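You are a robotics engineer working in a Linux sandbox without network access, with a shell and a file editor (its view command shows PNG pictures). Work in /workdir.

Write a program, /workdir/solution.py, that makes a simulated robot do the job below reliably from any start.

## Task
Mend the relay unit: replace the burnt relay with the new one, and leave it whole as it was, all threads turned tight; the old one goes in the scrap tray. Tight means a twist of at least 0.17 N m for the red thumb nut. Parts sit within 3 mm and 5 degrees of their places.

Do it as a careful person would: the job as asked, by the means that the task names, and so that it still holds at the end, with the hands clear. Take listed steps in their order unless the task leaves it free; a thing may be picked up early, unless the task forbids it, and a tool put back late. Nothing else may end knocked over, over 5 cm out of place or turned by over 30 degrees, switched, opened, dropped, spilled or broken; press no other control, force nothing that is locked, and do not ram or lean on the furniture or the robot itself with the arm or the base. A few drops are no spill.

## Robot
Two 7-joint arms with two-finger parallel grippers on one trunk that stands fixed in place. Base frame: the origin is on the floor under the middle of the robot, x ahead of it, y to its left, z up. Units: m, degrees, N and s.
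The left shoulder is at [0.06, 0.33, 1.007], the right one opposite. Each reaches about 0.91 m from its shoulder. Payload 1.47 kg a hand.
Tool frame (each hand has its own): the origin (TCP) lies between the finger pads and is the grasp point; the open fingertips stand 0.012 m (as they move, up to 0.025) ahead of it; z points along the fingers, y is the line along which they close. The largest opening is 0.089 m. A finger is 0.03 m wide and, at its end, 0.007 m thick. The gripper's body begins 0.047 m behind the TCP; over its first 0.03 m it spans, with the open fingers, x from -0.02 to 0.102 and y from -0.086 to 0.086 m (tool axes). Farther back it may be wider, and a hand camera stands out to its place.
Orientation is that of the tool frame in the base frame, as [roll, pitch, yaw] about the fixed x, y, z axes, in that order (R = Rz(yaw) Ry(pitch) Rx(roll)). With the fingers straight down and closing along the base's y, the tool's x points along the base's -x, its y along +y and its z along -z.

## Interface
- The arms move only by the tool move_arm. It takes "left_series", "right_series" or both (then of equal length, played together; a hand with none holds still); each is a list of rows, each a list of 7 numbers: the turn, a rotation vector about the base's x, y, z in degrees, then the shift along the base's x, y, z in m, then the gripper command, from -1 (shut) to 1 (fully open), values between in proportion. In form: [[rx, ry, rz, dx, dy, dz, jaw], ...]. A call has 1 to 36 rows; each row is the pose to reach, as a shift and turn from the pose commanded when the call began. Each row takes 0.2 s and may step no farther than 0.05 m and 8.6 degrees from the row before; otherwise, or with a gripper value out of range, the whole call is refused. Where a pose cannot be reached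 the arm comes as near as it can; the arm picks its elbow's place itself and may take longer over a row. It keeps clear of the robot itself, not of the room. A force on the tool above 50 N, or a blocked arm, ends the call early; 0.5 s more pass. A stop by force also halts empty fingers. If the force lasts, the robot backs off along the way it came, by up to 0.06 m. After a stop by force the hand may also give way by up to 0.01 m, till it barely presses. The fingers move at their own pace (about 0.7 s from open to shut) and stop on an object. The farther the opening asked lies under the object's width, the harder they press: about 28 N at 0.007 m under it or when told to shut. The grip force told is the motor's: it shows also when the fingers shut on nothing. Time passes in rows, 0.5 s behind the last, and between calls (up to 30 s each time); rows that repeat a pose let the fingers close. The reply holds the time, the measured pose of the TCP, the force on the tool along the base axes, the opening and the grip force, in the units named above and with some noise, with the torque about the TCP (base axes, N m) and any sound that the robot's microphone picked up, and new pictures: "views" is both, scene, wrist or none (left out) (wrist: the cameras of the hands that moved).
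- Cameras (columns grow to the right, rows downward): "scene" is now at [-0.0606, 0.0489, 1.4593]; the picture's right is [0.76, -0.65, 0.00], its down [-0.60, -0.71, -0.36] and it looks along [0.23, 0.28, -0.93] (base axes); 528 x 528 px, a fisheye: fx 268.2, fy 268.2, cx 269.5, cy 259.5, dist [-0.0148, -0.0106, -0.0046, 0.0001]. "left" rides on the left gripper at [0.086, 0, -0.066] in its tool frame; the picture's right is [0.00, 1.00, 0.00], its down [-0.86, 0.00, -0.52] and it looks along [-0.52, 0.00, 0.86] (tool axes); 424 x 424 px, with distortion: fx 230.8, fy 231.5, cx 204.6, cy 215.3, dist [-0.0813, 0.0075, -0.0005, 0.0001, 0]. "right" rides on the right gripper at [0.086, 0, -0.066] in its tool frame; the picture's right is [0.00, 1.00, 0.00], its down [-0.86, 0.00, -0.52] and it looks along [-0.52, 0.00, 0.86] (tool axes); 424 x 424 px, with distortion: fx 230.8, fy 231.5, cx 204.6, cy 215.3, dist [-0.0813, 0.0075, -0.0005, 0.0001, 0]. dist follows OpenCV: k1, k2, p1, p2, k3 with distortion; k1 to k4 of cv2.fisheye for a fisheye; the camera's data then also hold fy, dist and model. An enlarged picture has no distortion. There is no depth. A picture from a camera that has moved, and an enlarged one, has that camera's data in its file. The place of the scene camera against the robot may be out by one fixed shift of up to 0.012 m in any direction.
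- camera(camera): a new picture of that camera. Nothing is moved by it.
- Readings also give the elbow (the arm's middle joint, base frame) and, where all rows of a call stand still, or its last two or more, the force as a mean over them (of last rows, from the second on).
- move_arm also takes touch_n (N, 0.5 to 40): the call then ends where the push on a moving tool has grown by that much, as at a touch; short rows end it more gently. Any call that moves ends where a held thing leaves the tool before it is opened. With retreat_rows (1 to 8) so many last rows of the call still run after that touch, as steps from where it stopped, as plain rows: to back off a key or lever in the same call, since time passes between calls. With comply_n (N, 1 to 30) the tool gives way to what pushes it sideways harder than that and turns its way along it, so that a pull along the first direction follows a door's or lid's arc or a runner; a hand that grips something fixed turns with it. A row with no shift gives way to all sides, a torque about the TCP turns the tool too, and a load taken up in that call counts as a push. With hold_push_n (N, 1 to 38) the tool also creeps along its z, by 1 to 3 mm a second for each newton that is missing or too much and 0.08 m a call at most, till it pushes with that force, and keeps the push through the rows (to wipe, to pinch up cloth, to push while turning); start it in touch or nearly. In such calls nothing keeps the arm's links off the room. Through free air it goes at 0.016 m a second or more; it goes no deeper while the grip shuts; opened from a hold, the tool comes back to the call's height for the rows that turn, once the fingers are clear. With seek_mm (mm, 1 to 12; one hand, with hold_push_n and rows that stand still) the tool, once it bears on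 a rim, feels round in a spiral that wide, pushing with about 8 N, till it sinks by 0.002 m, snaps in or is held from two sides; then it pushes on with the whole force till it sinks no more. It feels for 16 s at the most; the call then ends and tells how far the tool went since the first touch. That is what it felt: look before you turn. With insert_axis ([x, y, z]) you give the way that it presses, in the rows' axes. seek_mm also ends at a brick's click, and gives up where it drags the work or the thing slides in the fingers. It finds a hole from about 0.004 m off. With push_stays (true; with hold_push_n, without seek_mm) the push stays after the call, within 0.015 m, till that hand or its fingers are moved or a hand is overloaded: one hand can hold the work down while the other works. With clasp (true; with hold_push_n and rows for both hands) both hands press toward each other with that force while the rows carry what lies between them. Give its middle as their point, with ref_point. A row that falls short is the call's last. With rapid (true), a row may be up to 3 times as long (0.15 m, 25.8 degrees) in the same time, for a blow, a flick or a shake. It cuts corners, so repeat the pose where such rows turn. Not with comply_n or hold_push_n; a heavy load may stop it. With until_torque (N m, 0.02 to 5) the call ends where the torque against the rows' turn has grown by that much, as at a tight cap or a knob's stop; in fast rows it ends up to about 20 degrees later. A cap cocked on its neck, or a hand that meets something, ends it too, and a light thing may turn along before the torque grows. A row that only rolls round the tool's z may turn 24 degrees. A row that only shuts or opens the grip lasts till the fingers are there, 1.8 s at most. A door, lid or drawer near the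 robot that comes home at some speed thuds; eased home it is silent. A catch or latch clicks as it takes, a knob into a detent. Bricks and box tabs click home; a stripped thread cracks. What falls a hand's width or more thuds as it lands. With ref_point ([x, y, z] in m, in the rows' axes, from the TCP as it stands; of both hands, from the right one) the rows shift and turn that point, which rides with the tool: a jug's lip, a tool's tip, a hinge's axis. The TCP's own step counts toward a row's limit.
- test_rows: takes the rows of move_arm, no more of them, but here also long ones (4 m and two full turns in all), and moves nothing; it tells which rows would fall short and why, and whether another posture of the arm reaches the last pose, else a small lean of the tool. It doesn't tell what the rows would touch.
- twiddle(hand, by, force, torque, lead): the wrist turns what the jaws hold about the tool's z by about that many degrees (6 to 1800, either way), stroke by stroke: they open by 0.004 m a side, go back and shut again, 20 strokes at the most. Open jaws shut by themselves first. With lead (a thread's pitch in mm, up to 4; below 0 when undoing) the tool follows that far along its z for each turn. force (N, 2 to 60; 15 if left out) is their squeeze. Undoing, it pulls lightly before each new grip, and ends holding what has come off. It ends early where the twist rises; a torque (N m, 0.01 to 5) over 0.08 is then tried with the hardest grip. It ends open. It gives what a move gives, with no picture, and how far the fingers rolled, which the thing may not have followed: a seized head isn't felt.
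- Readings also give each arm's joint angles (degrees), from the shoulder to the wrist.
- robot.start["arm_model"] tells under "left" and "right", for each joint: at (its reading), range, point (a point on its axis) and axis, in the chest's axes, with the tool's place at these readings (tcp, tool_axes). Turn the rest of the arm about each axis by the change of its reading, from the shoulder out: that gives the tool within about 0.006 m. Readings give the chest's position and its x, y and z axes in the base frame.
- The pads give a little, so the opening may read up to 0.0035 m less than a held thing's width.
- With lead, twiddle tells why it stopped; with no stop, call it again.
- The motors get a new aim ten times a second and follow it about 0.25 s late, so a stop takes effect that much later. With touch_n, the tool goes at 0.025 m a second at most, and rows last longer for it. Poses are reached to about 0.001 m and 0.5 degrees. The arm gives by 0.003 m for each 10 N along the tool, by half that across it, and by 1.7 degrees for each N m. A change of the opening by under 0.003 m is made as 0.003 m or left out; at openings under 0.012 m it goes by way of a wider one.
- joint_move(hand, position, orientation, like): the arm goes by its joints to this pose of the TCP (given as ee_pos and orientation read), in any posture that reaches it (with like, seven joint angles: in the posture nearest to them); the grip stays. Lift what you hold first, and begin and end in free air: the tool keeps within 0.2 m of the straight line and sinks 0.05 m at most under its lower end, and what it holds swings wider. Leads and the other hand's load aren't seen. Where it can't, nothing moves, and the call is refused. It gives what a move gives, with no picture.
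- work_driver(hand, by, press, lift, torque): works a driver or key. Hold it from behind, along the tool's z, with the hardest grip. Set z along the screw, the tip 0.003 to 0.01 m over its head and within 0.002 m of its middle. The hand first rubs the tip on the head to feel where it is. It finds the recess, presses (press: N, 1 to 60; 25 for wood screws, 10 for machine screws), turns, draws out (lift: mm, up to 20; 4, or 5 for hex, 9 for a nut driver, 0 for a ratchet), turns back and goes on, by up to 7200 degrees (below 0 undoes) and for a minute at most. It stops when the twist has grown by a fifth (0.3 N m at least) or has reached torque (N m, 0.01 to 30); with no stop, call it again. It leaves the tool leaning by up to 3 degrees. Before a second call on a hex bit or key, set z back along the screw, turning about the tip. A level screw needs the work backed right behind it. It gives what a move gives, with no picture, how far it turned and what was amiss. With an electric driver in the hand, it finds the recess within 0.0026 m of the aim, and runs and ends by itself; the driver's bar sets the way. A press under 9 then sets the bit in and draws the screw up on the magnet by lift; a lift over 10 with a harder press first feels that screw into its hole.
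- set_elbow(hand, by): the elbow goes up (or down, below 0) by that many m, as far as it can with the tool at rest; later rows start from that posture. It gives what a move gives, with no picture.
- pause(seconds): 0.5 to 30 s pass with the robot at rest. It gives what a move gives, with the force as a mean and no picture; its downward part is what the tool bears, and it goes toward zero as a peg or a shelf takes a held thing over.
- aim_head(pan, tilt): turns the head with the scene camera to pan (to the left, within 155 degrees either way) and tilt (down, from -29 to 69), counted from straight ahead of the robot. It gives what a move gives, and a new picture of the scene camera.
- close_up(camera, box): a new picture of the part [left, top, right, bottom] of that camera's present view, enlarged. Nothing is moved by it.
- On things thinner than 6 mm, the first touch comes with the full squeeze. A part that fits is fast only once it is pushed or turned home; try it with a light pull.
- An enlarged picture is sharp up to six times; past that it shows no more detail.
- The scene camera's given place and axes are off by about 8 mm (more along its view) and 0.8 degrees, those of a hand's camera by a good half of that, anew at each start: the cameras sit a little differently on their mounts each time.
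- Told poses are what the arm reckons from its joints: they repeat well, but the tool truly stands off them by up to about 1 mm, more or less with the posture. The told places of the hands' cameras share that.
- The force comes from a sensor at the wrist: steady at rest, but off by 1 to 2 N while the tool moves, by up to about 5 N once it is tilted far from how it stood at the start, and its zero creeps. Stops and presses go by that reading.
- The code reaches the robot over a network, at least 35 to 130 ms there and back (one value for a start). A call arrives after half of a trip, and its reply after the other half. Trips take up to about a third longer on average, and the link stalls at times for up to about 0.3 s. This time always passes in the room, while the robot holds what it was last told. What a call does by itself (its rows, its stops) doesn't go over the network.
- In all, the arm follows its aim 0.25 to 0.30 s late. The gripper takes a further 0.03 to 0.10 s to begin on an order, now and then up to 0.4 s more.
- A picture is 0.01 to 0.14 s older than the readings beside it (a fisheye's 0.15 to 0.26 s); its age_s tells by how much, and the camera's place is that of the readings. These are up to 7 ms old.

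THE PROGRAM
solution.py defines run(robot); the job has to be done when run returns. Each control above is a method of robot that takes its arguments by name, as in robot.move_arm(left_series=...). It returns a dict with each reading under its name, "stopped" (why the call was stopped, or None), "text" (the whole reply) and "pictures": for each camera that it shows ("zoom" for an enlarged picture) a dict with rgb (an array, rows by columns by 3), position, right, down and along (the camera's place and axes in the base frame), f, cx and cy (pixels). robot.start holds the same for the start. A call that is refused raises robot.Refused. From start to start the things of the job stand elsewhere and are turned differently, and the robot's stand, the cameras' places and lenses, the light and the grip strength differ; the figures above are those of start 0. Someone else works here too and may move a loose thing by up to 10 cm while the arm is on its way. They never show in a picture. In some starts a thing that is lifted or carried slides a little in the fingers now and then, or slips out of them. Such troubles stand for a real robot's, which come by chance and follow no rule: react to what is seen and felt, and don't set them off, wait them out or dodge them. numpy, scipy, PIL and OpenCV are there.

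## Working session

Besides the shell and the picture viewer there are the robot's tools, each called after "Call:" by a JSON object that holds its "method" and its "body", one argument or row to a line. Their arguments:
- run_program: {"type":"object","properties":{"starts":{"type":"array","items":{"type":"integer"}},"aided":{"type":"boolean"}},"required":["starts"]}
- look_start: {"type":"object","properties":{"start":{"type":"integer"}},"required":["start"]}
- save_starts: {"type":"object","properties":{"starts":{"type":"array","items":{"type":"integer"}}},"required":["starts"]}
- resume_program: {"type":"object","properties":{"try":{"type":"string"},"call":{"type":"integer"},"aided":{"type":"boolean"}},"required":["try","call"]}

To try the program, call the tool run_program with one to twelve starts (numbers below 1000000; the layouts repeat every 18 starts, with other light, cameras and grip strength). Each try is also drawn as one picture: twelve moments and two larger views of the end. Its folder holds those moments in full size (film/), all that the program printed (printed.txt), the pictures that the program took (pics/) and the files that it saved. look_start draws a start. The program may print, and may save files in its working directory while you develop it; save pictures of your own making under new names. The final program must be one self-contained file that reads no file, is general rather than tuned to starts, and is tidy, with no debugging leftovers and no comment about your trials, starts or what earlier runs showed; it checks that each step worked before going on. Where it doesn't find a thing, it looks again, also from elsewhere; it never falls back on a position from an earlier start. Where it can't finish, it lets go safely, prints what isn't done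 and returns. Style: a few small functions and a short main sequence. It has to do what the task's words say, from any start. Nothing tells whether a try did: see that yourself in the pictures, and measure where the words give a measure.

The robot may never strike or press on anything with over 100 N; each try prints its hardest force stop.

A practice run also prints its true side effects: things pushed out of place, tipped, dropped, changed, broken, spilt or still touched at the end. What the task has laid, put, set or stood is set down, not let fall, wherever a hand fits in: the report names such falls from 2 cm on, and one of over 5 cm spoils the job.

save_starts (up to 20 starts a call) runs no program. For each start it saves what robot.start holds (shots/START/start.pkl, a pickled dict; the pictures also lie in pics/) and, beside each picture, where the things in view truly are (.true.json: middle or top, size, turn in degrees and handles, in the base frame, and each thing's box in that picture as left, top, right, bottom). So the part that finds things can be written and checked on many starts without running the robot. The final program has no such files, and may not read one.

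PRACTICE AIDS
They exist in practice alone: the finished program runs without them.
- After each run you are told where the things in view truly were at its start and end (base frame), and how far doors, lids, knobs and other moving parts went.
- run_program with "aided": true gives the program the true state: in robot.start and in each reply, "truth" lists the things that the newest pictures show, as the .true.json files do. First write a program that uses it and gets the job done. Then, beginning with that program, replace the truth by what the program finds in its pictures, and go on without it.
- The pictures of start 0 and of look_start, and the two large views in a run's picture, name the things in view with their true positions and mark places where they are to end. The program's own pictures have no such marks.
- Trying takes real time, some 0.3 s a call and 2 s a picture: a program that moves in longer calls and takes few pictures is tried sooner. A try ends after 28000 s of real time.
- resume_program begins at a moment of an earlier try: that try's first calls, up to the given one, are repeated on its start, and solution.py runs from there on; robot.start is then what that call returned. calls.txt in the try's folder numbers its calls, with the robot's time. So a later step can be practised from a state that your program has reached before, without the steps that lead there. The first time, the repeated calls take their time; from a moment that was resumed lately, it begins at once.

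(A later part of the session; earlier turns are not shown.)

```bash
cd /workdir; cat dev/src/d_job.py; cat dev/build.sh; cat dev/ed.py
```

```text
# ---------------------------------------------------------------- the steps
# Each looks first, returns true if it finds its work done, and else does the next piece of it.

def spread_arms(site):
    """Bring the right hand out of the way, and the left one away from the wall."""
    site.right.go([0.42, -0.27, BENCH + 0.35])
    site.left.go([NEAREST_HIGH, 0.15, BENCH + 0.35])
    site.rest(site.right)
    return True


def find_unit(site):
    """Find the unit, and measure it and the left camera's mount by looking from several sides and by touch."""
    arm = site.left
    arm.mount = np.zeros(6)
    studs, view = find_nuts(site)
    site.measure(studs)
    site.remap(view)
    sightings = [(*sight_nut(arm, studs[index]), index) for index in (0, 1)]
    arm.opening = 0.07
    for index, yaw in ((1, 130), (1, 5), (0, 5), (0, 65), (0, 130)):
        site.travel(arm, studs[index] + 0.05 * Z, (yaw, 0, 0))
        sightings.append((*sight_nut(arm, studs[index]), index))
    rise = feel_top(site) - COVER_TOP
    if abs(rise) > 0.014:
        raise Trouble('the top of the unit was not felt')
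    arm.mount, studs = solve_mount(sightings, [stud + rise * Z for stud in studs])
    site.measure(studs)
    return True


def nut_rise(site, index):
    """How far the nut on a stud stands over its seat, or None if there's none."""
    arm, stud = site.left, site.studs[index]
    arm.opening = 0.038
    site.travel(arm, stud + 0.05 * Z, (NUT_YAW, 0, 0))
    pose, score = fit(NUT, [arm.look(stud, 0.03)], Pose(stud + 0.003 * Z, turn(0)), [Z])
    site.nut_on[index] = score > 0.4
    return pose.pos[2] - stud[2] if site.nut_on[index] else None


def twiddle(site, stud, rise, **arguments):
    arm = site.left
    if arm.feel(stud[2] + NUT.grip + max(rise, 0), 4, 0.004):
        raise Trouble('the fingers met the nut')
    for _ in range(4):
        stopped = arm.note(arm.robot.twiddle(hand=arm.side, force=30, **arguments))
        if stopped:
            return stopped
    return ''


def clear_cover(site, view):
    """Take a loose nut off the top of the cover; false if there's none."""
    top = paint(0 * view.masks['red'], view.project(placed(1.1 * COVER.body, site.cover_seat) + 0.01 * Z), 1)
    for point in blobs(NUT, view, site.level + NUT_LEVEL, top * site.searchable(view, NUT)):
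        pose = inspect(site, NUT, point)
        if pose and pose.pos[2] > site.level + RELAY_TOP:
            move_aside(site, NUT, pose)
            return True
    return False


def take_nut_off(site, index):
    arm, stud = site.left, site.studs[index]
    view = survey(site)
    rise = nut_rise(site, index)
    if rise is None:
        return not clear_cover(site, view)
    if 'come off' not in twiddle(site, stud, rise, by=-1800, lead=-PITCH_MM):
        arm.release()
        return False
    arm.grip(NUT, Pose(arm.pos - NUT.grip * Z, turn(0)))
    if arm.feel(stud[2] + 0.017 + NUT.grip, 5, 0.002):
        arm.release()
        return False
    attitude = (arm.wound(stud, arm.attitude[0] - 50), 0, 0)
    put(site, arm, site.free_spot(arm, (-0.065, 0.125 * (1 - 2 * index)), attitude, 0.025), attitude)
    return False


def lift_cover(site, top):
    """Take the cover, whose top was felt at that height, from the unit to the bench."""
    site.cover = Pose(site.cover_seat.pos + max(top - COVER_TOP, 0) * Z, site.cover_seat.rot)
    spot = site.free_spot(site.left, (-0.09, 0.01), site.across, 0.04, 0.12)
    grasp = Grasp(site.left, COVER.grip * Z, site.across, WIDEST - 0.01)
    take(site, COVER, site.cover, grasp, site.level + 0.109 - site.cover.pos[2])
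    put(site, site.left, spot, site.across)


def take_cover_off(site):
    survey(site)
    top = feel_top(site)
    if top < RELAY_TOP + 0.003:
        return True
    lift_cover(site, top)
    return False


def find_burnt_socket(site):
    """Which relay is burnt; its neighbours show which way round the new one goes in."""
    arm, top = site.left, filled(box(0.02, 0.02, 0.0125, 0.0125), 0.002)
    arm.opening = 0.07
    site.travel(arm, site.at(0, 0.03 - 0.02 * (site.troubles % 3), 0.15), site.across)
    view = arm.look(site.at(0, 0, RELAY_TOP), 0.075)
    burnt, *sound = sorted(site.relays, key=lambda pose: np.median(view.read('bright', placed(top, pose))))
    if view.read('sooty', placed(top, burnt)).mean() < 0.3 or view.read('orange', placed(top, sound[0])).mean() < 0.3:
        raise Trouble('the relays are not to be seen')
    site.socket, site.relays = Pose(burnt.pos, keyed(view, sound[0]).rot), sound
    return True


def scrap_old_relay(site):
    arm, tray = site.left, find(site, TRAY)
    if tray is None:
        raise Trouble('the tray is not to be seen')
    if BURNT not in site.gripped:
        take(site, BURNT, site.socket, Grasp(arm, BURNT.grip * Z, site.across, 0.046), 0.02)
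    else:
        pose = inspect(site, BURNT, tray.pos) or find(site, BURNT) or site.socket
        if np.all(np.abs(local(pose.pos, tray)) < [0.042, 0.032, 0.022]):
            return True
        pick(site, BURNT, pose, any_grasp(site, BURNT, pose, [arm]))
    floor = placed(filled(0.8 * TRAY.body * [1, 1, 0]), tray)
    put(site, arm, tray.pos, (WORK_YAW, *arm.attitude[1:]), floor)
    return False


def plug_in_new_relay(site):
    arm = site.left
    height = bring(site, NEW, site.socket)
    if not seat(arm, height, 0.0105):
        raise Trouble('the new relay does not find its socket')
    arm.feel(height - 0.015, 25)
    if not arm.feel(arm.pos[2] + 0.01, 8, 0.0006):
        raise Trouble('the new relay does not hold')
    arm.feel(height - 0.015, 20)
    arm.release()
    return abs(feel_top(site) - RELAY_TOP) < 0.002


def put_cover_on(site):
    top = feel_top(site)
    if abs(top - COVER_TOP) < 0.002:
        site.cover = site.cover_seat
        return True
    if top > COVER_TOP:
        survey(site)
        lift_cover(site, top)
    if not seat(site.left, bring(site, COVER, site.cover_seat)):
        raise Trouble('the cover does not go over the studs')
    site.left.release()
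    return False


def put_nut_on(site, index):
    arm, stud = site.left, site.studs[index]
    survey(site)
    rise = nut_rise(site, index)
    if rise is None:
        if not seat(arm, bring(site, NUT, Pose(stud + THREAD_LENGTH * Z, turn(NUT_YAW + 45)))):
            raise Trouble('the nut does not go onto its stud')
        arm.go(arm.pos, (NUT_YAW - 60, 0, 0), hold_push_n=4)
        arm.release()
        return False
    tight = 'torque' in twiddle(site, stud, rise, by=1800, lead=PITCH_MM, torque=TIGHT)
    arm.release()
    rise = nut_rise(site, index) if tight else None
    return rise is not None and rise < 0.002


def let_go(site):
    """Set down what a hand still holds, and get the hands clear."""
    for arm in (site.left, site.right):
        if arm.load and not arm.feel(arm.pos[2] + 0.015, 8, 0.004):
            attitude = (arm.attitude[0], min(arm.attitude[1], 20), arm.attitude[2])
            put(site, arm, site.free_spot(arm, (-0.1, -0.05), attitude, 0.04, 0.12 * (arm.load is COVER)), attitude)
        elif arm.pos[2] < site.level + 0.12:
            arm.release()
    if site.right.pos[2] < site.level + 0.25:
        site.rest(site.right)


def withdraw(site):
    let_go(site)
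    if site.left.pos[2] < site.level + 0.25:
        site.rest(site.left)
    return True


def attempt(site, step, *arguments):
    """Go on with a step till it finds its work done; after trouble, let go and look again."""
    troubled, site.troubles = False, 0
    for _ in range(12):
        try:
            if troubled:
                let_go(site)
            troubled = False
            if step(site, *arguments):
                return True
        except (Trouble, site.left.robot.Refused) as trouble:
            print(f'{trouble}; looking again')
            troubled, site.troubles = True, site.troubles + 1
    return False


STEPS = [('make room for the arms', spread_arms),
         ('find the unit', find_unit),
         ('stand the new relay up', make_ready, NEW),
         ('take the left nut off', take_nut_off, 0),
         ('take the right nut off', take_nut_off, 1),
         ('take the cover off', take_cover_off),
         ('find the burnt relay', find_burnt_socket),
         ('put the burnt relay in the scrap tray', scrap_old_relay),
         ('plug the new relay in', plug_in_new_relay),
         ('put the cover on', put_cover_on),
         ('tighten the left nut', put_nut_on, 0),
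         ('tighten the right nut', put_nut_on, 1),
         ('see that the burnt relay is still in the tray', scrap_old_relay)]


def run(robot):
    site = Site(robot)
    for number, (_, *step) in enumerate(STEPS):
        if not attempt(site, *step):
            print('Not done:', '; '.join(name for name, *_ in STEPS[number:]))
            break
    else:
        print('The relay unit is mended.')
    attempt(site, withdraw)
#!/bin/bash
# build.sh final | build.sh [drops dict]
cd /workdir
if [ "$1" = final ]; then cat dev/src/*.py > solution.py; else cat dev/src/*.py dev/wrap.py > solution.py; [ -n "$1" ] && echo "_DROPS = $1" >> solution.py; fi
python3 -m py_compile solution.py && python3 -m pyflakes solution.py 2>/dev/null | grep -v "_sys\|_pickle" ; wc -l solution.py
def sub(p,*pairs):
    p='/workdir/dev/src/'+p if '/' not in p else p
    s=open(p).read()
    for a,b in pairs:
        assert s.count(a)==1,(p,a,s.count(a))
        s=s.replace(a,b)
    open(p,'w').write(s)
```

```bash
cd /workdir; cat dev/wrap.py; cat dev/lg.sh dev/brief.sh dev/elb.py; ls runs | tail -30; cat dev/t_map.py; cat dev/tl.py
```

```text
# ---- development wrapper
import sys as _sys, pickle as _pickle, time as _time
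_run = run
_DROPS = {}      # kind name -> (chance per loaded call, most)
class _Proxy:
    def __init__(s, robot):
        s._r = robot; s.start = robot.start; s.Refused = robot.Refused; s._f = open('log.txt', 'w'); s._n = 0; s._t = 0
        s._rng = np.random.default_rng(int(robot.start['pictures']['left']['rgb'].sum())); s._dropped = {}; s._elbow = 0
    def note(s, *a):
        s._f.write('      # ' + ' '.join(str(x) for x in a) + '\n'); s._f.flush()
    def _drop(s, side, kw):
        arm = next(a for a in _arms if a.side == side); key = side + '_series'; rows = kw[key]
        if not arm.load or 'hold_push_n' in kw or kw.get('touch_n', 9) < 4.5 or arm.load.name not in _DROPS: return None
        chance, most = _DROPS[arm.load.name]
        if s._dropped.get(arm.load.name, 0) >= most or s._rng.random() > chance * len(rows) / 20: return None
        s._dropped[arm.load.name] = s._dropped.get(arm.load.name, 0) + 1
        k = int(s._rng.integers(len(rows))) + 1; wide = 2 * (arm.gap + 0.02) / WIDEST - 1
        s._r.move_arm(**{key: rows[:k]})
        r = s._r.move_arm(**{key: [[0] * 6 + [wide]]})
        print('INJECTED drop of', arm.load.name, 'at', r[side + '_ee_pos'], 'row', k, 'of', len(rows))
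        s._r.move_arm(**{key: [[0] * 5 + [0.03, wide]]})
        r = dict(s._r.move_arm(**{key: [[0] * 6 + [-1]]})); r['stopped'] = 'the held thing left the tool'
        return r
    def __getattr__(s, name):
        def call(**kw):
            f = _sys._getframe(1); chain = []
            while f and f.f_code.co_name != 'run':
                if f.f_code.co_name not in ('play', 'follow', 'stay', 'go', 'attempt', '<listcomp>'): chain.append(f.f_code.co_name)
                f = f.f_back
            s._n += 1
            side = 'right' if 'right_series' in kw or kw.get('hand') == 'right' or kw.get('camera') == 'right' else 'left'
            opt = {k: (len(v) if k.endswith('series') else v) for k, v in kw.items() if k not in ('hand', 'camera', 'like', 'box', 'position', 'orientation')}
            try:
                r = (name == 'move_arm' and s._drop(side, kw)) or getattr(s._r, name)(**kw)
            except Exception as e:
                s.note('REFUSED', name, opt, e); raise
            s._t = r.get('t', s._t)
            line = f"{s._n} t{s._t} {'<'.join(chain[:4])} {name} {opt}"
            if side + '_ee_pos' in r and name != 'close_up':
                e = (Rotation.from_euler('xyz', r[side + '_orientation'], degrees=True) * Arm.DOWN).as_euler('ZYX', degrees=True).round().astype(int).tolist()
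                line += f" {r[side+'_ee_pos']} {e} gap {r[side+'_finger_gap']} F{r[side+'_contact_force']}"
                s._elbow = max(s._elbow, r['left_elbow'][1])
                extra = [l for l in r['text'].split('\n') if not l.startswith(('left_', 'right_', 'chest', 'head', 't: ', 'hardest press')) and 'joints allow' not in l and 'stops so far' not in l]
                if extra: line += ' || ' + ' | '.join(extra)
                line += f" JOINTS {np.round(r[side+'_joint angles']).astype(int).tolist()} elbow {r[side+'_elbow']}"
            for cam, p in r.get('pictures', {}).items():
                from PIL import Image
                tag = f"{s._n:04d}_{chain[1] if len(chain) > 1 else 'x'}"
                Image.fromarray(p['rgb']).save(tag + '.jpg', quality=92)
                _pickle.dump(dict(pic=p, truth=r.get('truth'), arms={a.side: dict(pos=a.pose.pos, rot=a.pose.rot.as_matrix(), mount=a.mount, tint=a.bench_tint, gap=a.gap) for a in _arms}), open(tag + '.pkl', 'wb'))
                if r.get('truth'):
                    line += ' TRUTH ' + '; '.join(f"{t['name']} {t.get('centre')} {t.get('yaw')} {t.get('tilt', '')}" for t in r['truth'] if any(k in t['name'] for k in ('thumb nut', 'relay', 'scrap tray')) and 'leaflet' not in t['name'] and 'centre' in t)
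            s._f.write(line + '\n'); s._f.flush()
            return r
        return call
_arms = []
def _fmt(x):
    if isinstance(x, Pose): return f"P({np.round(x.pos, 4).tolist()},yaw {yaw_of(x):.0f},tip {tipped(x):.0f})"
    if isinstance(x, Grasp): return f"G({x.arm.side},{np.round(x.offset * 1e3, 1).tolist()},{np.round(x.attitude).tolist()},{x.opening:.3f})"
    if isinstance(x, np.ndarray): return str(np.round(x, 4).tolist())
    if isinstance(x, (tuple, list)): return '(' + ','.join(_fmt(y) for y in x) + ')'
    if isinstance(x, (float, np.floating)): return f'{x:.4f}'
    if isinstance(x, Kind): return x.name
    return str(x)[:60]
def run(robot):
    import warnings; warnings.simplefilter('ignore')
    p = _Proxy(robot); g = globals()
    init = Arm.__init__
    def new_init(self, *a): init(self, *a); _arms.append(self)
    Arm.__init__ = new_init
    def traced(name):
        fn = g[name]
        def w(*a, **k):
            r = fn(*a, **k)
            if name != 'fit' or _sys._getframe(1).f_code.co_name != 'best_pose':
                p.note(name, next((x.name for x in a if isinstance(x, Kind)), ''), '->', _fmt(r))
            return r
        w.__code__ = w.__code__.replace(co_name='play'); g[name] = w
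    for name in _TRACED:
        if name in g: traced(name)
    def logged_print(*a):
        p.note('PRINT', *a); _sys.stdout.write(f't{p._t} ' + ' '.join(str(x) for x in a) + '\n')
    g['print'] = logged_print
    robot.aim_head(pan=12, tilt=50)
    t0 = _time.process_time()
    _run(p)
    logged_print('calls', p._n, 'cpu', round(_time.process_time() - t0), 'elbow y', p._elbow)
_TRACED = ['fit', 'best_pose', 'plan_grasp', 'solve_mount', 'feel_top', 'nut_rise', 'seat', 'bring']
#!/bin/bash
# lg.sh dir t0 t1 [width]
awk -v a=$2 -v b=$3 '{ if ($2 ~ /^t[0-9]/) t=substr($2,2)+0; if (t>=a && t<=b) print }' /workdir/runs/$1/log.txt | sed -e "s/ TRUTH.*//" -e "s/ JOINTS.*//" -e "s/ move_arm//" -e "s/'left_series': /L/; s/'right_series': /R/; s/; the commanded pose .*//; s/ close_up {}//; s/ (left hand)//; s/: the force on the tool changed by as much as was asked/ touch/; s/'//g; s/, /,/g" | cut -c1-${4:-200}
#!/bin/bash
# brief.sh dir t0 t1 [width]: only notes, grips, stops
/workdir/dev/lg.sh $1 $2 $3 ${4:-170} | grep -E "#|grip<|stopped|twiddle|leant|\|\||jaws<release" | grep -v -E "# fit nut|# solve_mount" | sed -e 's/^ *# /  #/' -e 's/ F\[[^]]*\]//' 
import re,sys,collections
for d in sys.argv[1:]:
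    seen={}
    for l in open(f'runs/{d}/log.txt'):
        m=re.search(r'elbow \[([-\d.]+), ([-\d.]+), ([-\d.]+)\]',l)
        if m and float(m[2])>0.335:
            w=l.split(); k=w[2]
            p=re.search(r'\} (\[[^\]]*\] \[[^\]]*\])',l)[1]
            if k not in seen or seen[k][0]<float(m[2]): seen[k]=(float(m[2]),w[0],w[1],p,re.search(r'JOINTS (\[[^\]]*\])',l)[1],m[0],'LEANT' if 'leant' in l else '')
    print(d)
    for k,v in sorted(seen.items(),key=lambda kv:-kv[1][0])[:5]: print('  ',k,*v[1:])
008_start11
008_start15
008_start3
008_start5
008_start8
008_start9
009_start11
009_start15
009_start3
009_start5
009_start8
009_start9
010_start11
010_start15
010_start3
010_start5
010_start8
010_start9
011_start18
011_start19
011_start20
011_start22
011_start24
011_start25
011_start28
011_start30
011_start31
011_start32
011_start34
011_start35
from tl import *
class FakeRobot:
    def __init__(s,i): s.start=load(f'shots/{i%18}/start.pkl')
def site_for(f):
    D=load(f); a=D['arms']['left']; i=int(f.split('start')[1].split('/')[0])
    site=Site(FakeRobot(i)); site.left.mount=a['mount']; site.left.bench_tint=a['tint']
    U=UNITS[i%18]; site.measure([np.array([U[0],U[1]+s*0.067,0.814]) for s in (1,-1)])
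    view=View(D['pic'],a['mount'],colour_masks(D['pic']['rgb'],a['tint']))
    return site,view,D
UNITS=[(.6,.15),(.6,.15),(.6,.1),(.6,.15),(.65,.1),(.55,.1),(.6,.1),(.7,.1),(.6,.1),(.65,.1),(.55,.1),(.65,.2),(.65,.1),(.6,.1),(.6,.15),(.65,.2),(.6,.2),(.55,.1)]
def map_image(site,marks=()):
    h=site.heights(0)-0.74; im=cv2.applyColorMap(np.uint8(np.clip(np.sqrt(np.maximum(h,0)/0.3),0,1)*255),cv2.COLORMAP_TURBO)[...,::-1].copy()
    im[site.bench==0]//=2
    for p in marks: cv2.circle(im,tuple(int(c) for c in site.cells(p)),4,(255,255,255),-1)
    return im
if __name__=='__main__':
    ims=[]
    for f in sys.argv[1:]:
        site,view,D=site_for(f); site.remap(view); site.relays=[site.relays[0],site.relays[2]]; site.cover=None; L=site.left
        found={K.name:[(p-site.unit.pos)[:2].round(3).tolist() for p in blobs(K,view,0.755,site.searchable(view,K))] for K in (NEW,TRAY,NUT,BURNT,COVER)}
        sp=[tipping_spot(site,L,NEW),site.free_spot(L,(-.09,.01),site.across,0.04,0.12)]+[site.free_spot(L,(-0.065,y),(300,0,0),0.025) for y in (0.125,-0.125)]
        print(f[5:],{k:v for k,v in found.items() if v})
        ims+=[cv2.resize(view.picture['rgb'],(380,380),interpolation=cv2.INTER_AREA)[:260],map_image(site,sp)]
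    sheet(ims,4)
import sys,glob,pickle,time,importlib.util
import numpy as np, cv2
from PIL import Image
np.set_printoptions(suppress=True,precision=4,linewidth=200)
src=''.join(open(f).read() for f in sorted(glob.glob('/workdir/dev/src/*.py')))
exec(compile(src,'src','exec'),globals())
def load(f): return pickle.load(open(f,'rb'))
def btint(d):
    rgb=load(glob.glob(d+'/*survey.pkl')[0])['pic']['rgb'].astype(float); t=tint_of(rgb); return np.median(t[(t<0.75)&(rgb[...,1]>50)])
def draw(view,items,size=300,colour=None):
    im=view.picture['rgb'].copy()
    if colour: im=(im*0.6+view.masks[colour][...,None]*100).astype(np.uint8)
    for pts,c in items:
        h=cv2.convexHull((view.project(pts)*16).astype(np.int32)); cv2.polylines(im,[h],True,c,1,cv2.LINE_AA,4)
    return cv2.resize(im,(size,size),interpolation=cv2.INTER_AREA)
def sheet(ims,cols,name='dev/m.png'):
    while len(ims)%cols: ims.append(np.zeros_like(ims[0]))
    Image.fromarray(np.vstack([np.hstack(ims[i:i+cols]) for i in range(0,len(ims),cols)])).save('/workdir/'+name)
```

```bash
cd /workdir; grep -n twiddle runs/011_start35/log.txt | cut -c1-420
```

```text
103:84 t149.4 feel<twiddle<take_nut_off move_arm {'left_series': 8, 'touch_n': 4} [0.5512, 0.1657, 0.8352] [75, 0, 0] gap 0.038 F[-0.1, -0.3, 0.1] JOINTS [18, 19, 1, 116, -1, 46, -86] elbow [0.1969, 0.2852, 1.2671]
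104:85 t216.2 twiddle<take_nut_off twiddle {'force': 30, 'by': -1800, 'lead': -0.8} [0.5501, 0.1664, 0.8388] [-5, 0, 0] gap 0.038 F[-0.4, -0.1, -0.1] || fingers rolled: -1000.0 | strokes: 6 JOINTS [64, 27, -49, 115, 27, 50, 175] elbow [0.168, 0.2009, 1.2529]
105:86 t290.1 twiddle<take_nut_off twiddle {'force': 30, 'by': -1800, 'lead': -0.8} [0.5501, 0.1667, 0.8416] [-4, 0, -1] gap 0.038 F[-0.2, -0.2, 0.0] || fingers rolled: -900.0 | strokes: 6 JOINTS [64, 26, -50, 115, 27, 50, 175] elbow [0.167, 0.203, 1.2539]
106:87 t321.6 twiddle<take_nut_off twiddle {'force': 30, 'by': -1800, 'lead': -0.8} [0.5501, 0.1668, 0.847] [-4, 0, -1] gap 0.0248 F[0.0, 0.0, -0.3] || fingers rolled: -360.0 | strokes: 3 | stopped: it has come off its thread and is still held JOINTS [65, 26, -51, 115, 27, 51, 176] elbow [0.1651, 0.2021, 1.255]
133:110 t362.9 feel<twiddle<take_nut_off move_arm {'left_series': 8, 'touch_n': 4} [0.5509, 0.0318, 0.8351] [75, 0, 0] gap 0.038 F[-0.1, -0.4, 0.4] JOINTS [26, 28, 6, 101, -4, 50, -71] elbow [0.2242, 0.244, 1.2402]
134:111 t429.8 twiddle<take_nut_off twiddle {'force': 30, 'by': -1800, 'lead': -0.8} [0.5499, 0.0322, 0.8377] [-25, 0, 0] gap 0.038 F[0.2, -0.2, 0.2] || fingers rolled: -980.0 | strokes: 6 JOINTS [54, 30, -26, 101, 16, 52, 175] elbow [0.19, 0.192, 1.2361]
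135:112 t503.9 twiddle<take_nut_off twiddle {'force': 30, 'by': -1800, 'lead': -0.8} [0.5495, 0.0321, 0.8407] [-26, 0, 1] gap 0.038 F[0.1, 0.2, 0.0] || fingers rolled: -900.0 | strokes: 6 JOINTS [55, 30, -27, 102, 16, 52, 175] elbow [0.187, 0.19, 1.2371]
136:113 t535.3 twiddle<take_nut_off twiddle {'force': 30, 'by': -1800, 'lead': -0.8} [0.5501, 0.0313, 0.8465] [-26, 0, 0] gap 0.0248 F[0.2, 0.1, -0.2] || fingers rolled: -360.0 | strokes: 3 | stopped: it has come off its thread and is still held JOINTS [55, 30, -27, 101, 16, 53, 175] elbow [0.187, 0.1911, 1.238]
372:311 t893.7 feel<twiddle<put_nut_on move_arm {'left_series': 6, 'touch_n': 4} [0.5511, 0.1659, 0.8401] [75, 0, 0] gap 0.038 F[0.1, 0.2, -0.2] JOINTS [18, 18, 1, 116, 0, 46, -86] elbow [0.1949, 0.286, 1.2691]
373:312 t957.0 twiddle<put_nut_on twiddle {'force': 30, 'by': 1800, 'lead': 0.8, 'torque': 0.25} [0.5496, 0.166, 0.8391] [-35, 0, 1] gap 0.038 F[-0.1, 0.3, -0.1] || fingers rolled: 1010.0 | strokes: 7 JOINTS [-31, 29, 54, 115, -31, 51, -175] elbow [0.2259, 0.3802, 1.249]
374:313 t1017.7 twiddle<put_nut_on twiddle {'force': 30, 'by': 1800, 'lead': 0.8, 'torque': 0.25} [0.55, 0.1645, 0.8405] [-36, 0, 0] gap 0.0376 F[0.5, 0.8, -0.2] || the left forearm leant on something, up to 39 N | stopped: the arm was blocked; the commanded pose is now the measured one | fingers rolled: 900.0 | strokes: 6 JOINTS [-32, 30, 55, 115, -32, 51, -176] elbow [0.2281, 0.3829, 1.247]
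393:327 t1039.5 feel<twiddle<put_nut_on move_arm {'left_series': 7, 'touch_n': 4} [0.5514, 0.1657, 0.8358] [75, 0, 0] gap 0.038 F[0.5, 0.5, 0.0] JOINTS [18, 19, 1, 116, 0, 46, -86] elbow [0.1969, 0.285, 1.2679]
394:328 t1065.0 twiddle<put_nut_on twiddle {'force': 30, 'by': 1800, 'lead': 0.8, 'torque': 0.25} [0.5507, 0.1659, 0.8359] [122, 0, 0] gap 0.0368 F[0.6, 0.6, -0.1] || fingers rolled: 188.0 | strokes: 4 | stopped: the twist at the wrist rose to the torque asked for JOINTS [-3, 20, 22, 116, -10, 46, -32] elbow [0.207, 0.3169, 1.265]
448:370 t1132.3 feel<twiddle<put_nut_on move_arm {'left_series': 6, 'touch_n': 4} [0.5507, 0.0317, 0.8397] [75, 0, 0] gap 0.038 F[0.5, 0.4, -0.1] JOINTS [27, 28, 5, 101, -3, 51, -72] elbow [0.221, 0.2419, 1.2409]
449:371 t1195.4 twiddle<put_nut_on twiddle {'force': 30, 'by': 1800, 'lead': 0.8, 'torque': 0.25} [0.5496, 0.0319, 0.8379] [-36, 0, 0] gap 0.036 F[0.5, 0.6, 0.1] || fingers rolled: 1010.0 | strokes: 7 JOINTS [-2, 34, 40, 101, -26, 54, -167] elbow [0.259, 0.304, 1.227]
450:372 t1256.8 twiddle<put_nut_on twiddle {'force': 30, 'by': 1800, 'lead': 0.8, 'torque': 0.25} [0.5497, 0.0324, 0.8372] [-36, -1, -1] gap 0.036 F[0.0, 0.3, -0.2] || fingers rolled: 900.0 | strokes: 6 JOINTS [-6, 36, 43, 101, -28, 54, -167] elbow [0.264, 0.3139, 1.2229]
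451:373 t1289.3 twiddle<put_nut_on twiddle {'force': 30, 'by': 1800, 'lead': 0.8, 'torque': 0.25} [0.5497, 0.0323, 0.8372] [136, 1, 0] gap 0.036 F[0.3, 0.6, 0.0] || fingers rolled: 183.0 | strokes: 4 | stopped: the twist at the wrist rose to the torque asked for JOINTS [20, 28, 13, 102, -7, 50, -8] elbow [0.2281, 0.2561, 1.2419]
```

```bash
cd /workdir; for d in runs/011_*; do echo $d; grep "twiddle<put_nut_on twiddle" $d/log.txt | sed -e 's/twiddle<put_nut_on twiddle {[^}]*}//' -e 's/gap.*||//' -e 's/the twist at the wrist rose to the torque asked for/TORQUE/' | cut -c1-220; done
```

```text
runs/011_start18
284 t927.2  [0.6, 0.2167, 0.8391] [4, 0, 0]  fingers rolled: 970.0 | strokes: 6 JOINTS [-13, 26, 28, 107, -16, 49, -153] elbow [0.2328, 0.346, 1.2491]
285 t989.0  [0.5993, 0.2173, 0.8376] [-25, 0, -1]  fingers rolled: 930.0 | strokes: 6 JOINTS [-28, 32, 45, 106, -28, 53, -175] elbow [0.2441, 0.386, 1.2341]
286 t1014.3  [0.5999, 0.2165, 0.8373] [29, 0, 0]  fingers rolled: 132.0 | strokes: 3 | stopped: TORQUE JOINTS [-18, 28, 34, 107, -19, 51, -126] elbow [0.238, 0.359, 1.244]
329 t1145.2  [0.6, 0.0827, 0.838] [-25, -1, 0]  fingers rolled: 1000.0 | strokes: 7 JOINTS [-5, 37, 37, 95, -26, 56, -164] elbow [0.2719, 0.3179, 1.2152]
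330 t1207.1  [0.6, 0.0831, 0.8356] [-26, 0, -1]  fingers rolled: 900.0 | strokes: 6 JOINTS [-8, 39, 40, 95, -28, 57, -164] elbow [0.277, 0.3259, 1.2099]
331 t1240.4  [0.6007, 0.0823, 0.8349] [137, 0, 0]  fingers rolled: 182.0 | strokes: 4 | stopped: TORQUE JOINTS [16, 32, 10, 96, -7, 52, -14] elbow [0.2488, 0.2672, 1.2281]
runs/011_start19
283 t943.5  [0.6001, 0.2167, 0.8386] [5, 0, 1]  fingers rolled: 970.0 | strokes: 6 JOINTS [-12, 27, 27, 107, -17, 50, -151] elbow [0.234, 0.343, 1.2482]
284 t1005.1  [0.6005, 0.2172, 0.8374] [-25, 0, 0]  fingers rolled: 930.0 | strokes: 6 JOINTS [-26, 32, 43, 106, -27, 52, -175] elbow [0.2429, 0.3801, 1.237]
285 t1038.7  [0.6003, 0.2173, 0.8376] [137, 0, 0]  fingers rolled: 182.0 | strokes: 4 | stopped: TORQUE JOINTS [0, 25, 13, 107, -8, 49, -26] elbow [0.229, 0.3181, 1.2518]
328 t1174.7  [0.6007, 0.0832, 0.8391] [-25, -1, 0]  fingers rolled: 1000.0 | strokes: 7 JOINTS [-6, 37, 37, 95, -26, 56, -165] elbow [0.2719, 0.3191, 1.2161]
329 t1236.8  [0.6011, 0.0835, 0.8382] [-26, -1, -1]  fingers rolled: 900.0 | strokes: 6 JOINTS [-8, 38, 40, 95, -28, 56, -165] elbow [0.2759, 0.328, 1.212]
330 t1261.7  [0.6003, 0.0834, 0.8387] [34, 1, -1]  fingers rolled: 132.0 | strokes: 3 | stopped: TORQUE JOINTS [0, 35, 30, 96, -19, 54, -110] elbow [0.265, 0.3049, 1.222]
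runs/011_start20
285 t922.1  [0.6014, 0.167, 0.8389] [-26, 0, 1]  fingers rolled: 1000.0 | strokes: 7 JOINTS [-15, 32, 37, 103, -24, 53, -173] elbow [0.251, 0.3479, 1.2349]
286 t983.3  [0.6015, 0.166, 0.8355] [-26, -1, 1]  fingers rolled: 900.0 | strokes: 6 JOINTS [-16, 32, 39, 104, -26, 52, -172] elbow [0.2532, 0.3519, 1.233]
287 t1015.7  [0.6009, 0.167, 0.8347] [126, 0, -1]  fingers rolled: 183.0 | strokes: 4 | stopped: TORQUE JOINTS [6, 27, 12, 105, -8, 48, -32] elbow [0.2351, 0.3001, 1.2458]
330 t1145.4  [0.6013, 0.0328, 0.8383] [-25, 0, 1]  fingers rolled: 1000.0 | strokes: 7 JOINTS [2, 42, 36, 87, -28, 61, -160] elbow [0.2861, 0.291, 1.1958]
331 t1206.1  [0.6012, 0.0327, 0.8351] [-26, 0, 1]  fingers rolled: 900.0 | strokes: 6 JOINTS [0, 43, 38, 88, -30, 60, -159] elbow [0.289, 0.2969, 1.1942]
332 t1238.5  [0.6009, 0.0326, 0.8349] [147, 0, -1]  fingers rolled: 183.0 | strokes: 4 | stopped: TORQUE JOINTS [23, 36, 8, 88, -6, 56, 0] elbow [0.2562, 0.2393, 1.2121]
runs/011_start22
313 t984.1  [0.6497, 0.1668, 0.8389] [-15, 0, 1]  fingers rolled: 990.0 | strokes: 7 JOINTS [-10, 40, 33, 89, -25, 58, -165] elbow [0.282, 0.34, 1.205]
314 t1045.3  [0.6492, 0.1683, 0.8376] [-16, -1, 0]  fingers rolled: 900.0 | strokes: 6 JOINTS [-13, 40, 36, 91, -27, 57, -164] elbow [0.2821, 0.3489, 1.204]
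315 t1079.0  [0.6496, 0.1669, 0.8376] [145, 0, -1]  fingers rolled: 182.0 | strokes: 4 | stopped: TORQUE JOINTS [10, 35, 7, 91, -5, 54, -16] elbow [0.265, 0.2868, 1.2181]
358 t1210.7  [0.6497, 0.0327, 0.8387] [-15, -1, 1]  fingers rolled: 990.0 | strokes: 7 JOINTS [7, 49, 32, 72, -28, 65, -154] elbow [0.306, 0.2729, 1.1641]
359 t1273.3  [0.65, 0.0336, 0.8373] [-26, -1, 0]  fingers rolled: 910.0 | strokes: 6 JOINTS [4, 50, 36, 73, -30, 66, -164] elbow [0.3099, 0.2819, 1.1609]
360 t1306.5  [0.6492, 0.0334, 0.8372] [136, 0, -1]  fingers rolled: 183.0 | strokes: 4 | stopped: TORQUE JOINTS [22, 45, 7, 74, -7, 61, -13] elbow [0.283, 0.233, 1.178]
runs/011_start24
292 t949.5  [0.5999, 0.1665, 0.8373] [-25, 0, 1]  fingers rolled: 1000.0 | strokes: 7 JOINTS [-14, 32, 36, 103, -24, 53, -173] elbow [0.252, 0.3469, 1.2342]
293 t1010.9  [0.5997, 0.1669, 0.8361] [-25, 0, 0]  fingers rolled: 900.0 | strokes: 6 JOINTS [-17, 32, 39, 104, -25, 53, -172] elbow [0.253, 0.3531, 1.2331]
294 t1044.1  [0.5997, 0.1669, 0.8362] [140, 0, 0]  fingers rolled: 183.0 | strokes: 4 | stopped: TORQUE JOINTS [8, 27, 10, 104, -6, 50, -19] elbow [0.2339, 0.2957, 1.2462]
338 t1183.0  [0.6, 0.0332, 0.8376] [-25, 0, 0]  fingers rolled: 1000.0 | strokes: 7 JOINTS [1, 41, 36, 88, -27, 59, -161] elbow [0.285, 0.294, 1.1991]
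339 t1243.6  [0.6002, 0.0335, 0.8361] [-26, -1, -1]  fingers rolled: 900.0 | strokes: 6 JOINTS [-1, 42, 40, 88, -29, 59, -160] elbow [0.289, 0.302, 1.195]
340 t1277.0  [0.5998, 0.0331, 0.836] [134, 1, 0]  fingers rolled: 183.0 | strokes: 4 | stopped: TORQUE JOINTS [20, 35, 10, 90, -7, 54, -12] elbow [0.255, 0.2468, 1.2162]
runs/011_start25
313 t970.4  [0.7003, 0.1667, 0.8367] [-5, 0, -1]  fingers rolled: 980.0 | strokes: 6 JOINTS [-5, 49, 30, 73, -24, 64, -158] elbow [0.312, 0.327, 1.1649]
314 t1031.5  [0.7004, 0.1679, 0.8365] [-5, 0, 0]  fingers rolled: 900.0 | strokes: 6 JOINTS [-6, 50, 32, 72, -26, 66, -158] elbow [0.3149, 0.3299, 1.1611]
315 t1064.7  [0.6999, 0.1668, 0.8358] [153, 0, 0]  fingers rolled: 183.0 | strokes: 4 | stopped: TORQUE JOINTS [11, 45, 4, 73, -3, 61, -11] elbow [0.2989, 0.278, 1.176]
358 t1198.3  [0.7002, 0.0324, 0.8383] [-5, 0, 1]  fingers rolled: 980.0 | strokes: 6 JOINTS [15, 62, 24, 46, -22, 75, -152] elbow [0.326, 0.235, 1.1029]
359 t1259.3  [0.6997, 0.0337, 0.8374] [-5, -1, 0]  fingers rolled: 900.0 | strokes: 6 JOINTS [13, 60, 26, 50, -24, 73, -152] elbow [0.325, 0.245, 1.1123]
360 t1284.3  [0.6998, 0.0333, 0.8372] [41, -1, -1]  fingers rolled: 139.0 | strokes: 3 | stopped: TORQUE JOINTS [16, 59, 19, 51, -18, 71, -107] elbow [0.32, 0.2371, 1.1169]
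runs/011_start28
runs/011_start30
runs/011_start31
283 t912.4  [0.5993, 0.1676, 0.8378] [-25, 0, 0]  fingers rolled: 1000.0 | strokes: 7 JOINTS [-15, 32, 37, 103, -23, 53, -173] elbow [0.2512, 0.3481, 1.235]
284 t974.1  [0.6004, 0.1676, 0.836] [-26, 0, -1]  fingers rolled: 900.0 | strokes: 6 JOINTS [-17, 33, 39, 103, -24, 54, -173] elbow [0.255, 0.3552, 1.231]
285 t1000.5  [0.6009, 0.1678, 0.8356] [18, 1, 0]  fingers rolled: 146.0 | strokes: 3 | stopped: TORQUE JOINTS [-11, 31, 32, 103, -19, 52, -133] elbow [0.25, 0.3378, 1.236]
328 t1131.4  [0.6004, 0.0334, 0.8379] [-25, -1, 0]  fingers rolled: 1000.0 | strokes: 7 JOINTS [1, 41, 36, 88, -27, 59, -160] elbow [0.285, 0.295, 1.199]
329 t1193.6  [0.5999, 0.0338, 0.8341] [-25, -1, -1]  fingers rolled: 900.0 | strokes: 6 JOINTS [-1, 43, 39, 88, -30, 59, -159] elbow [0.289, 0.3022, 1.1952]
330 t1225.5  [0.5997, 0.0337, 0.8343] [153, 1, 0]  fingers rolled: 182.0 | strokes: 4 | stopped: TORQUE JOINTS [23, 36, 7, 90, -5, 54, 5] elbow [0.2531, 0.24, 1.2148]
runs/011_start32
286 t936.4  [0.6003, 0.217, 0.8401] [5, 0, 0]  fingers rolled: 970.0 | strokes: 6 JOINTS [-13, 27, 28, 107, -16, 50, -153] elbow [0.234, 0.3449, 1.248]
287 t997.4  [0.5996, 0.2174, 0.8379] [-26, 0, -1]  fingers rolled: 930.0 | strokes: 6 JOINTS [-28, 32, 45, 106, -28, 53, -176] elbow [0.2439, 0.3861, 1.234]
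288 t1023.6  [0.6006, 0.2173, 0.8376] [18, 0, 0]  fingers rolled: 147.0 | strokes: 3 | stopped: TORQUE JOINTS [-20, 29, 36, 106, -21, 51, -136] elbow [0.239, 0.3631, 1.2421]
331 t1153.5  [0.5997, 0.0832, 0.8392] [-25, 0, 1]  fingers rolled: 1000.0 | strokes: 7 JOINTS [-5, 37, 37, 95, -26, 57, -164] elbow [0.2721, 0.317, 1.2151]
332 t1214.3  [0.5997, 0.0833, 0.8374] [-26, 0, 0]  fingers rolled: 900.0 | strokes: 6 JOINTS [-8, 38, 40, 95, -28, 57, -164] elbow [0.2761, 0.325, 1.2119]
333 t1240.1  [0.5998, 0.0832, 0.8374] [19, 0, 0]  fingers rolled: 147.0 | strokes: 3 | stopped: TORQUE JOINTS [-2, 36, 32, 96, -22, 55, -122] elbow [0.2671, 0.3081, 1.22]
runs/011_start34
341 t1046.6  [0.5995, 0.2671, 0.839] [-15, 0, 0]  fingers rolled: 990.0 | strokes: 7 JOINTS [-24, 26, 34, 109, -19, 49, -175] elbow [0.2261, 0.3711, 1.2501]
342 t1108.2  [0.5992, 0.2673, 0.837] [-15, 0, -1]  fingers rolled: 900.0 | strokes: 6 JOINTS [-25, 27, 34, 109, -19, 50, -176] elbow [0.2282, 0.3751, 1.249]
343 t1141.5  [0.6, 0.2671, 0.8366] [149, 0, 0]  fingers rolled: 182.0 | strokes: 4 | stopped: TORQUE JOINTS [0, 23, 7, 110, -3, 48, -22] elbow [0.2219, 0.323, 1.2569]
386 t1276.7  [0.5993, 0.1327, 0.8382] [-25, 0, 1]  fingers rolled: 1000.0 | strokes: 7 JOINTS [-11, 33, 36, 101, -25, 54, -169] elbow [0.2579, 0.335, 1.2289]
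387 t1338.6  [0.5999, 0.133, 0.8363] [-26, -1, 0]  fingers rolled: 900.0 | strokes: 6 JOINTS [-13, 34, 39, 101, -26, 53, -169] elbow [0.261, 0.344, 1.2261]
388 t1363.9  [0.6001, 0.1331, 0.8355] [25, 0, -1]  fingers rolled: 132.0 | strokes: 3 | stopped: TORQUE JOINTS [-6, 31, 30, 102, -20, 51, -122] elbow [0.253, 0.3251, 1.2331]
runs/011_start35
312 t957.0  [0.5496, 0.166, 0.8391] [-35, 0, 1]  fingers rolled: 1010.0 | strokes: 7 JOINTS [-31, 29, 54, 115, -31, 51, -175] elbow [0.2259, 0.3802, 1.249]
313 t1017.7  [0.55, 0.1645, 0.8405] [-36, 0, 0]  the left forearm leant on something, up to 39 N | stopped: the arm was blocked; the commanded pose is now the measured one | fingers rolled: 900.0 | strokes: 6 JOINTS [-32
328 t1065.0  [0.5507, 0.1659, 0.8359] [122, 0, 0]  fingers rolled: 188.0 | strokes: 4 | stopped: TORQUE JOINTS [-3, 20, 22, 116, -10, 46, -32] elbow [0.207, 0.3169, 1.265]
371 t1195.4  [0.5496, 0.0319, 0.8379] [-36, 0, 0]  fingers rolled: 1010.0 | strokes: 7 JOINTS [-2, 34, 40, 101, -26, 54, -167] elbow [0.259, 0.304, 1.227]
372 t1256.8  [0.5497, 0.0324, 0.8372] [-36, -1, -1]  fingers rolled: 900.0 | strokes: 6 JOINTS [-6, 36, 43, 101, -28, 54, -167] elbow [0.264, 0.3139, 1.2229]
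373 t1289.3  [0.5497, 0.0323, 0.8372] [136, 1, 0]  fingers rolled: 183.0 | strokes: 4 | stopped: TORQUE JOINTS [20, 28, 13, 102, -7, 50, -8] elbow [0.2281, 0.2561, 1.2419]
```

```bash
cd /workdir; python3 dev/elb.py $(cd runs; ls -d 011_*) | cut -c1-200
```

```text
011_start18
   twiddle<put_nut_on 285 t989.0 [0.5993, 0.2173, 0.8376] [-25, 0, -1] [-28, 32, 45, 106, -28, 53, -175] elbow [0.2441, 0.386, 1.2341] 
   jaws<release<put_nut_on 287 t1015.1 [0.5999, 0.2165, 0.8373] [29, 0, 0] [-18, 28, 34, 107, -19, 51, -126] elbow [0.238, 0.359, 1.244] 
   release<put_nut_on 288 t1016.1 [0.5997, 0.2168, 0.8728] [29, 0, 0] [-20, 25, 35, 105, -17, 55, -128] elbow [0.224, 0.356, 1.254] 
   travel<nut_rise<put_nut_on 289 t1018.9 [0.5993, 0.217, 0.8643] [75, 0, 0] [-12, 24, 27, 106, -13, 53, -84] elbow [0.223, 0.341, 1.2561] 
011_start19
   twiddle<put_nut_on 284 t1005.1 [0.6005, 0.2172, 0.8374] [-25, 0, 0] [-26, 32, 43, 106, -27, 52, -175] elbow [0.2429, 0.3801, 1.237] 
   travel<inspect<scrap_old_relay 184 t695.1 [0.6519, 0.4171, 0.8851] [90, 0, 0] [-6, 29, -3, 92, 2, 60, -99] elbow [0.246, 0.352, 1.238] 
   feel<put<scrap_old_relay 172 t675.4 [0.6525, 0.3946, 0.7868] [90, 0, 0] [-4, 37, -2, 96, 2, 47, -97] elbow [0.2762, 0.348, 1.2112] 
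   jaws<release<put<scrap_old_relay 173 t676.5 [0.6524, 0.3947, 0.7868] [90, 0, 0] [-4, 37, -2, 96, 2, 47, -97] elbow [0.2762, 0.348, 1.2112] 
   travel<put<scrap_old_relay 169 t671.5 [0.6522, 0.3945, 0.8115] [90, 0, 0] [-4, 34, -3, 96, 2, 50, -97] elbow [0.267, 0.347, 1.22] 
011_start20
   twiddle<put_nut_on 286 t983.3 [0.6015, 0.166, 0.8355] [-26, -1, 1] [-16, 32, 39, 104, -26, 52, -172] elbow [0.2532, 0.3519, 1.233] 
011_start22
   twiddle<put_nut_on 314 t1045.3 [0.6492, 0.1683, 0.8376] [-16, -1, 0] [-13, 40, 36, 91, -27, 57, -164] elbow [0.2821, 0.3489, 1.204] 
011_start24
   twiddle<put_nut_on 293 t1010.9 [0.5997, 0.1669, 0.8361] [-25, 0, 0] [-17, 32, 39, 104, -25, 53, -172] elbow [0.253, 0.3531, 1.2331] 
011_start25
011_start28
011_start30
011_start31
   twiddle<put_nut_on 284 t974.1 [0.6004, 0.1676, 0.836] [-26, 0, -1] [-17, 33, 39, 103, -24, 54, -173] elbow [0.255, 0.3552, 1.231] 
   release<put_nut_on 287 t1002.3 [0.6007, 0.1675, 0.8703] [18, 1, 0] [-12, 28, 33, 101, -17, 57, -134] elbow [0.2368, 0.3381, 1.2458] 
   jaws<release<put_nut_on 286 t1001.3 [0.6009, 0.1679, 0.8356] [18, 1, 0] [-11, 31, 32, 103, -19, 52, -133] elbow [0.25, 0.3378, 1.236] 
011_start32
   twiddle<put_nut_on 287 t997.4 [0.5996, 0.2174, 0.8379] [-26, 0, -1] [-28, 32, 45, 106, -28, 53, -176] elbow [0.2439, 0.3861, 1.234] 
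   jaws<release<put_nut_on 289 t1024.4 [0.6006, 0.2173, 0.8376] [18, 0, 0] [-20, 29, 36, 106, -21, 51, -136] elbow [0.239, 0.3631, 1.2421] 
   release<put_nut_on 290 t1025.4 [0.6001, 0.2167, 0.8729] [18, 0, 0] [-21, 26, 38, 105, -18, 56, -138] elbow [0.226, 0.3599, 1.2529] 
   travel<nut_rise<put_nut_on 291 t1028.4 [0.5994, 0.2166, 0.8644] [75, 0, 0] [-12, 24, 27, 106, -13, 54, -84] elbow [0.224, 0.342, 1.2551] 
   travel<inspect<scrap_old_relay 184 t667.8 [0.509, 0.3866, 0.8851] [90, 0, 0] [0, 3, -7, 128, 0, 49, -98] elbow [0.127, 0.337, 1.2971] 
011_start34
   twiddle<put_nut_on 342 t1108.2 [0.5992, 0.2673, 0.837] [-15, 0, -1] [-25, 27, 34, 109, -19, 50, -176] elbow [0.2282, 0.3751, 1.249] 
   travel<inspect<scrap_old_relay 402 t1385.7 [0.621, 0.4605, 0.8853] [90, 0, 0] [-11, 25, -3, 98, 1, 58, -104] elbow [0.2271, 0.3641, 1.2509] 
   feel<put<scrap_old_relay 229 t776.0 [0.6212, 0.4267, 0.7909] [90, 0, 0] [-9, 32, -1, 104, 1, 44, -100] elbow [0.256, 0.3631, 1.2291] 
   jaws<release<put<scrap_old_relay 231 t779.1 [0.621, 0.4268, 0.7861] [90, 0, 0] [-9, 32, -1, 104, 1, 44, -100] elbow [0.2581, 0.3631, 1.2269] 
   release<put<scrap_old_relay 232 t780.1 [0.6212, 0.4266, 0.8208] [90, 0, 0] [-9, 29, 0, 103, 0, 48, -100] elbow [0.244, 0.361, 1.239] 
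011_start35
   release<let_go 319 t1023.6 [0.5451, 0.1461, 0.8877] [-38, -1, 1] [-37, 28, 65, 112, -31, 58, -175] elbow [0.2151, 0.3871, 1.2549] LEANT
   jaws<release<let_go 318 t1022.4 [0.5491, 0.1564, 0.8586] [-36, 0, 0] [-33, 29, 58, 114, -31, 54, -175] elbow [0.223, 0.3833, 1.2499] 
   twiddle<put_nut_on 313 t1017.7 [0.55, 0.1645, 0.8405] [-36, 0, 0] [-32, 30, 55, 115, -32, 51, -176] elbow [0.2281, 0.3829, 1.247] LEANT
   jaws<release<put_nut_on 314 t1018.5 [0.55, 0.1646, 0.8403] [-36, 0, 0] [-32, 30, 55, 115, -32, 51, -176] elbow [0.2281, 0.3829, 1.247] LEANT
   release<put_nut_on 315 t1019.8 [0.5491, 0.158, 0.8429] [-36, 0, 0] [-31, 30, 56, 114, -32, 52, -175] elbow [0.228, 0.3811, 1.2472] LEANT
```

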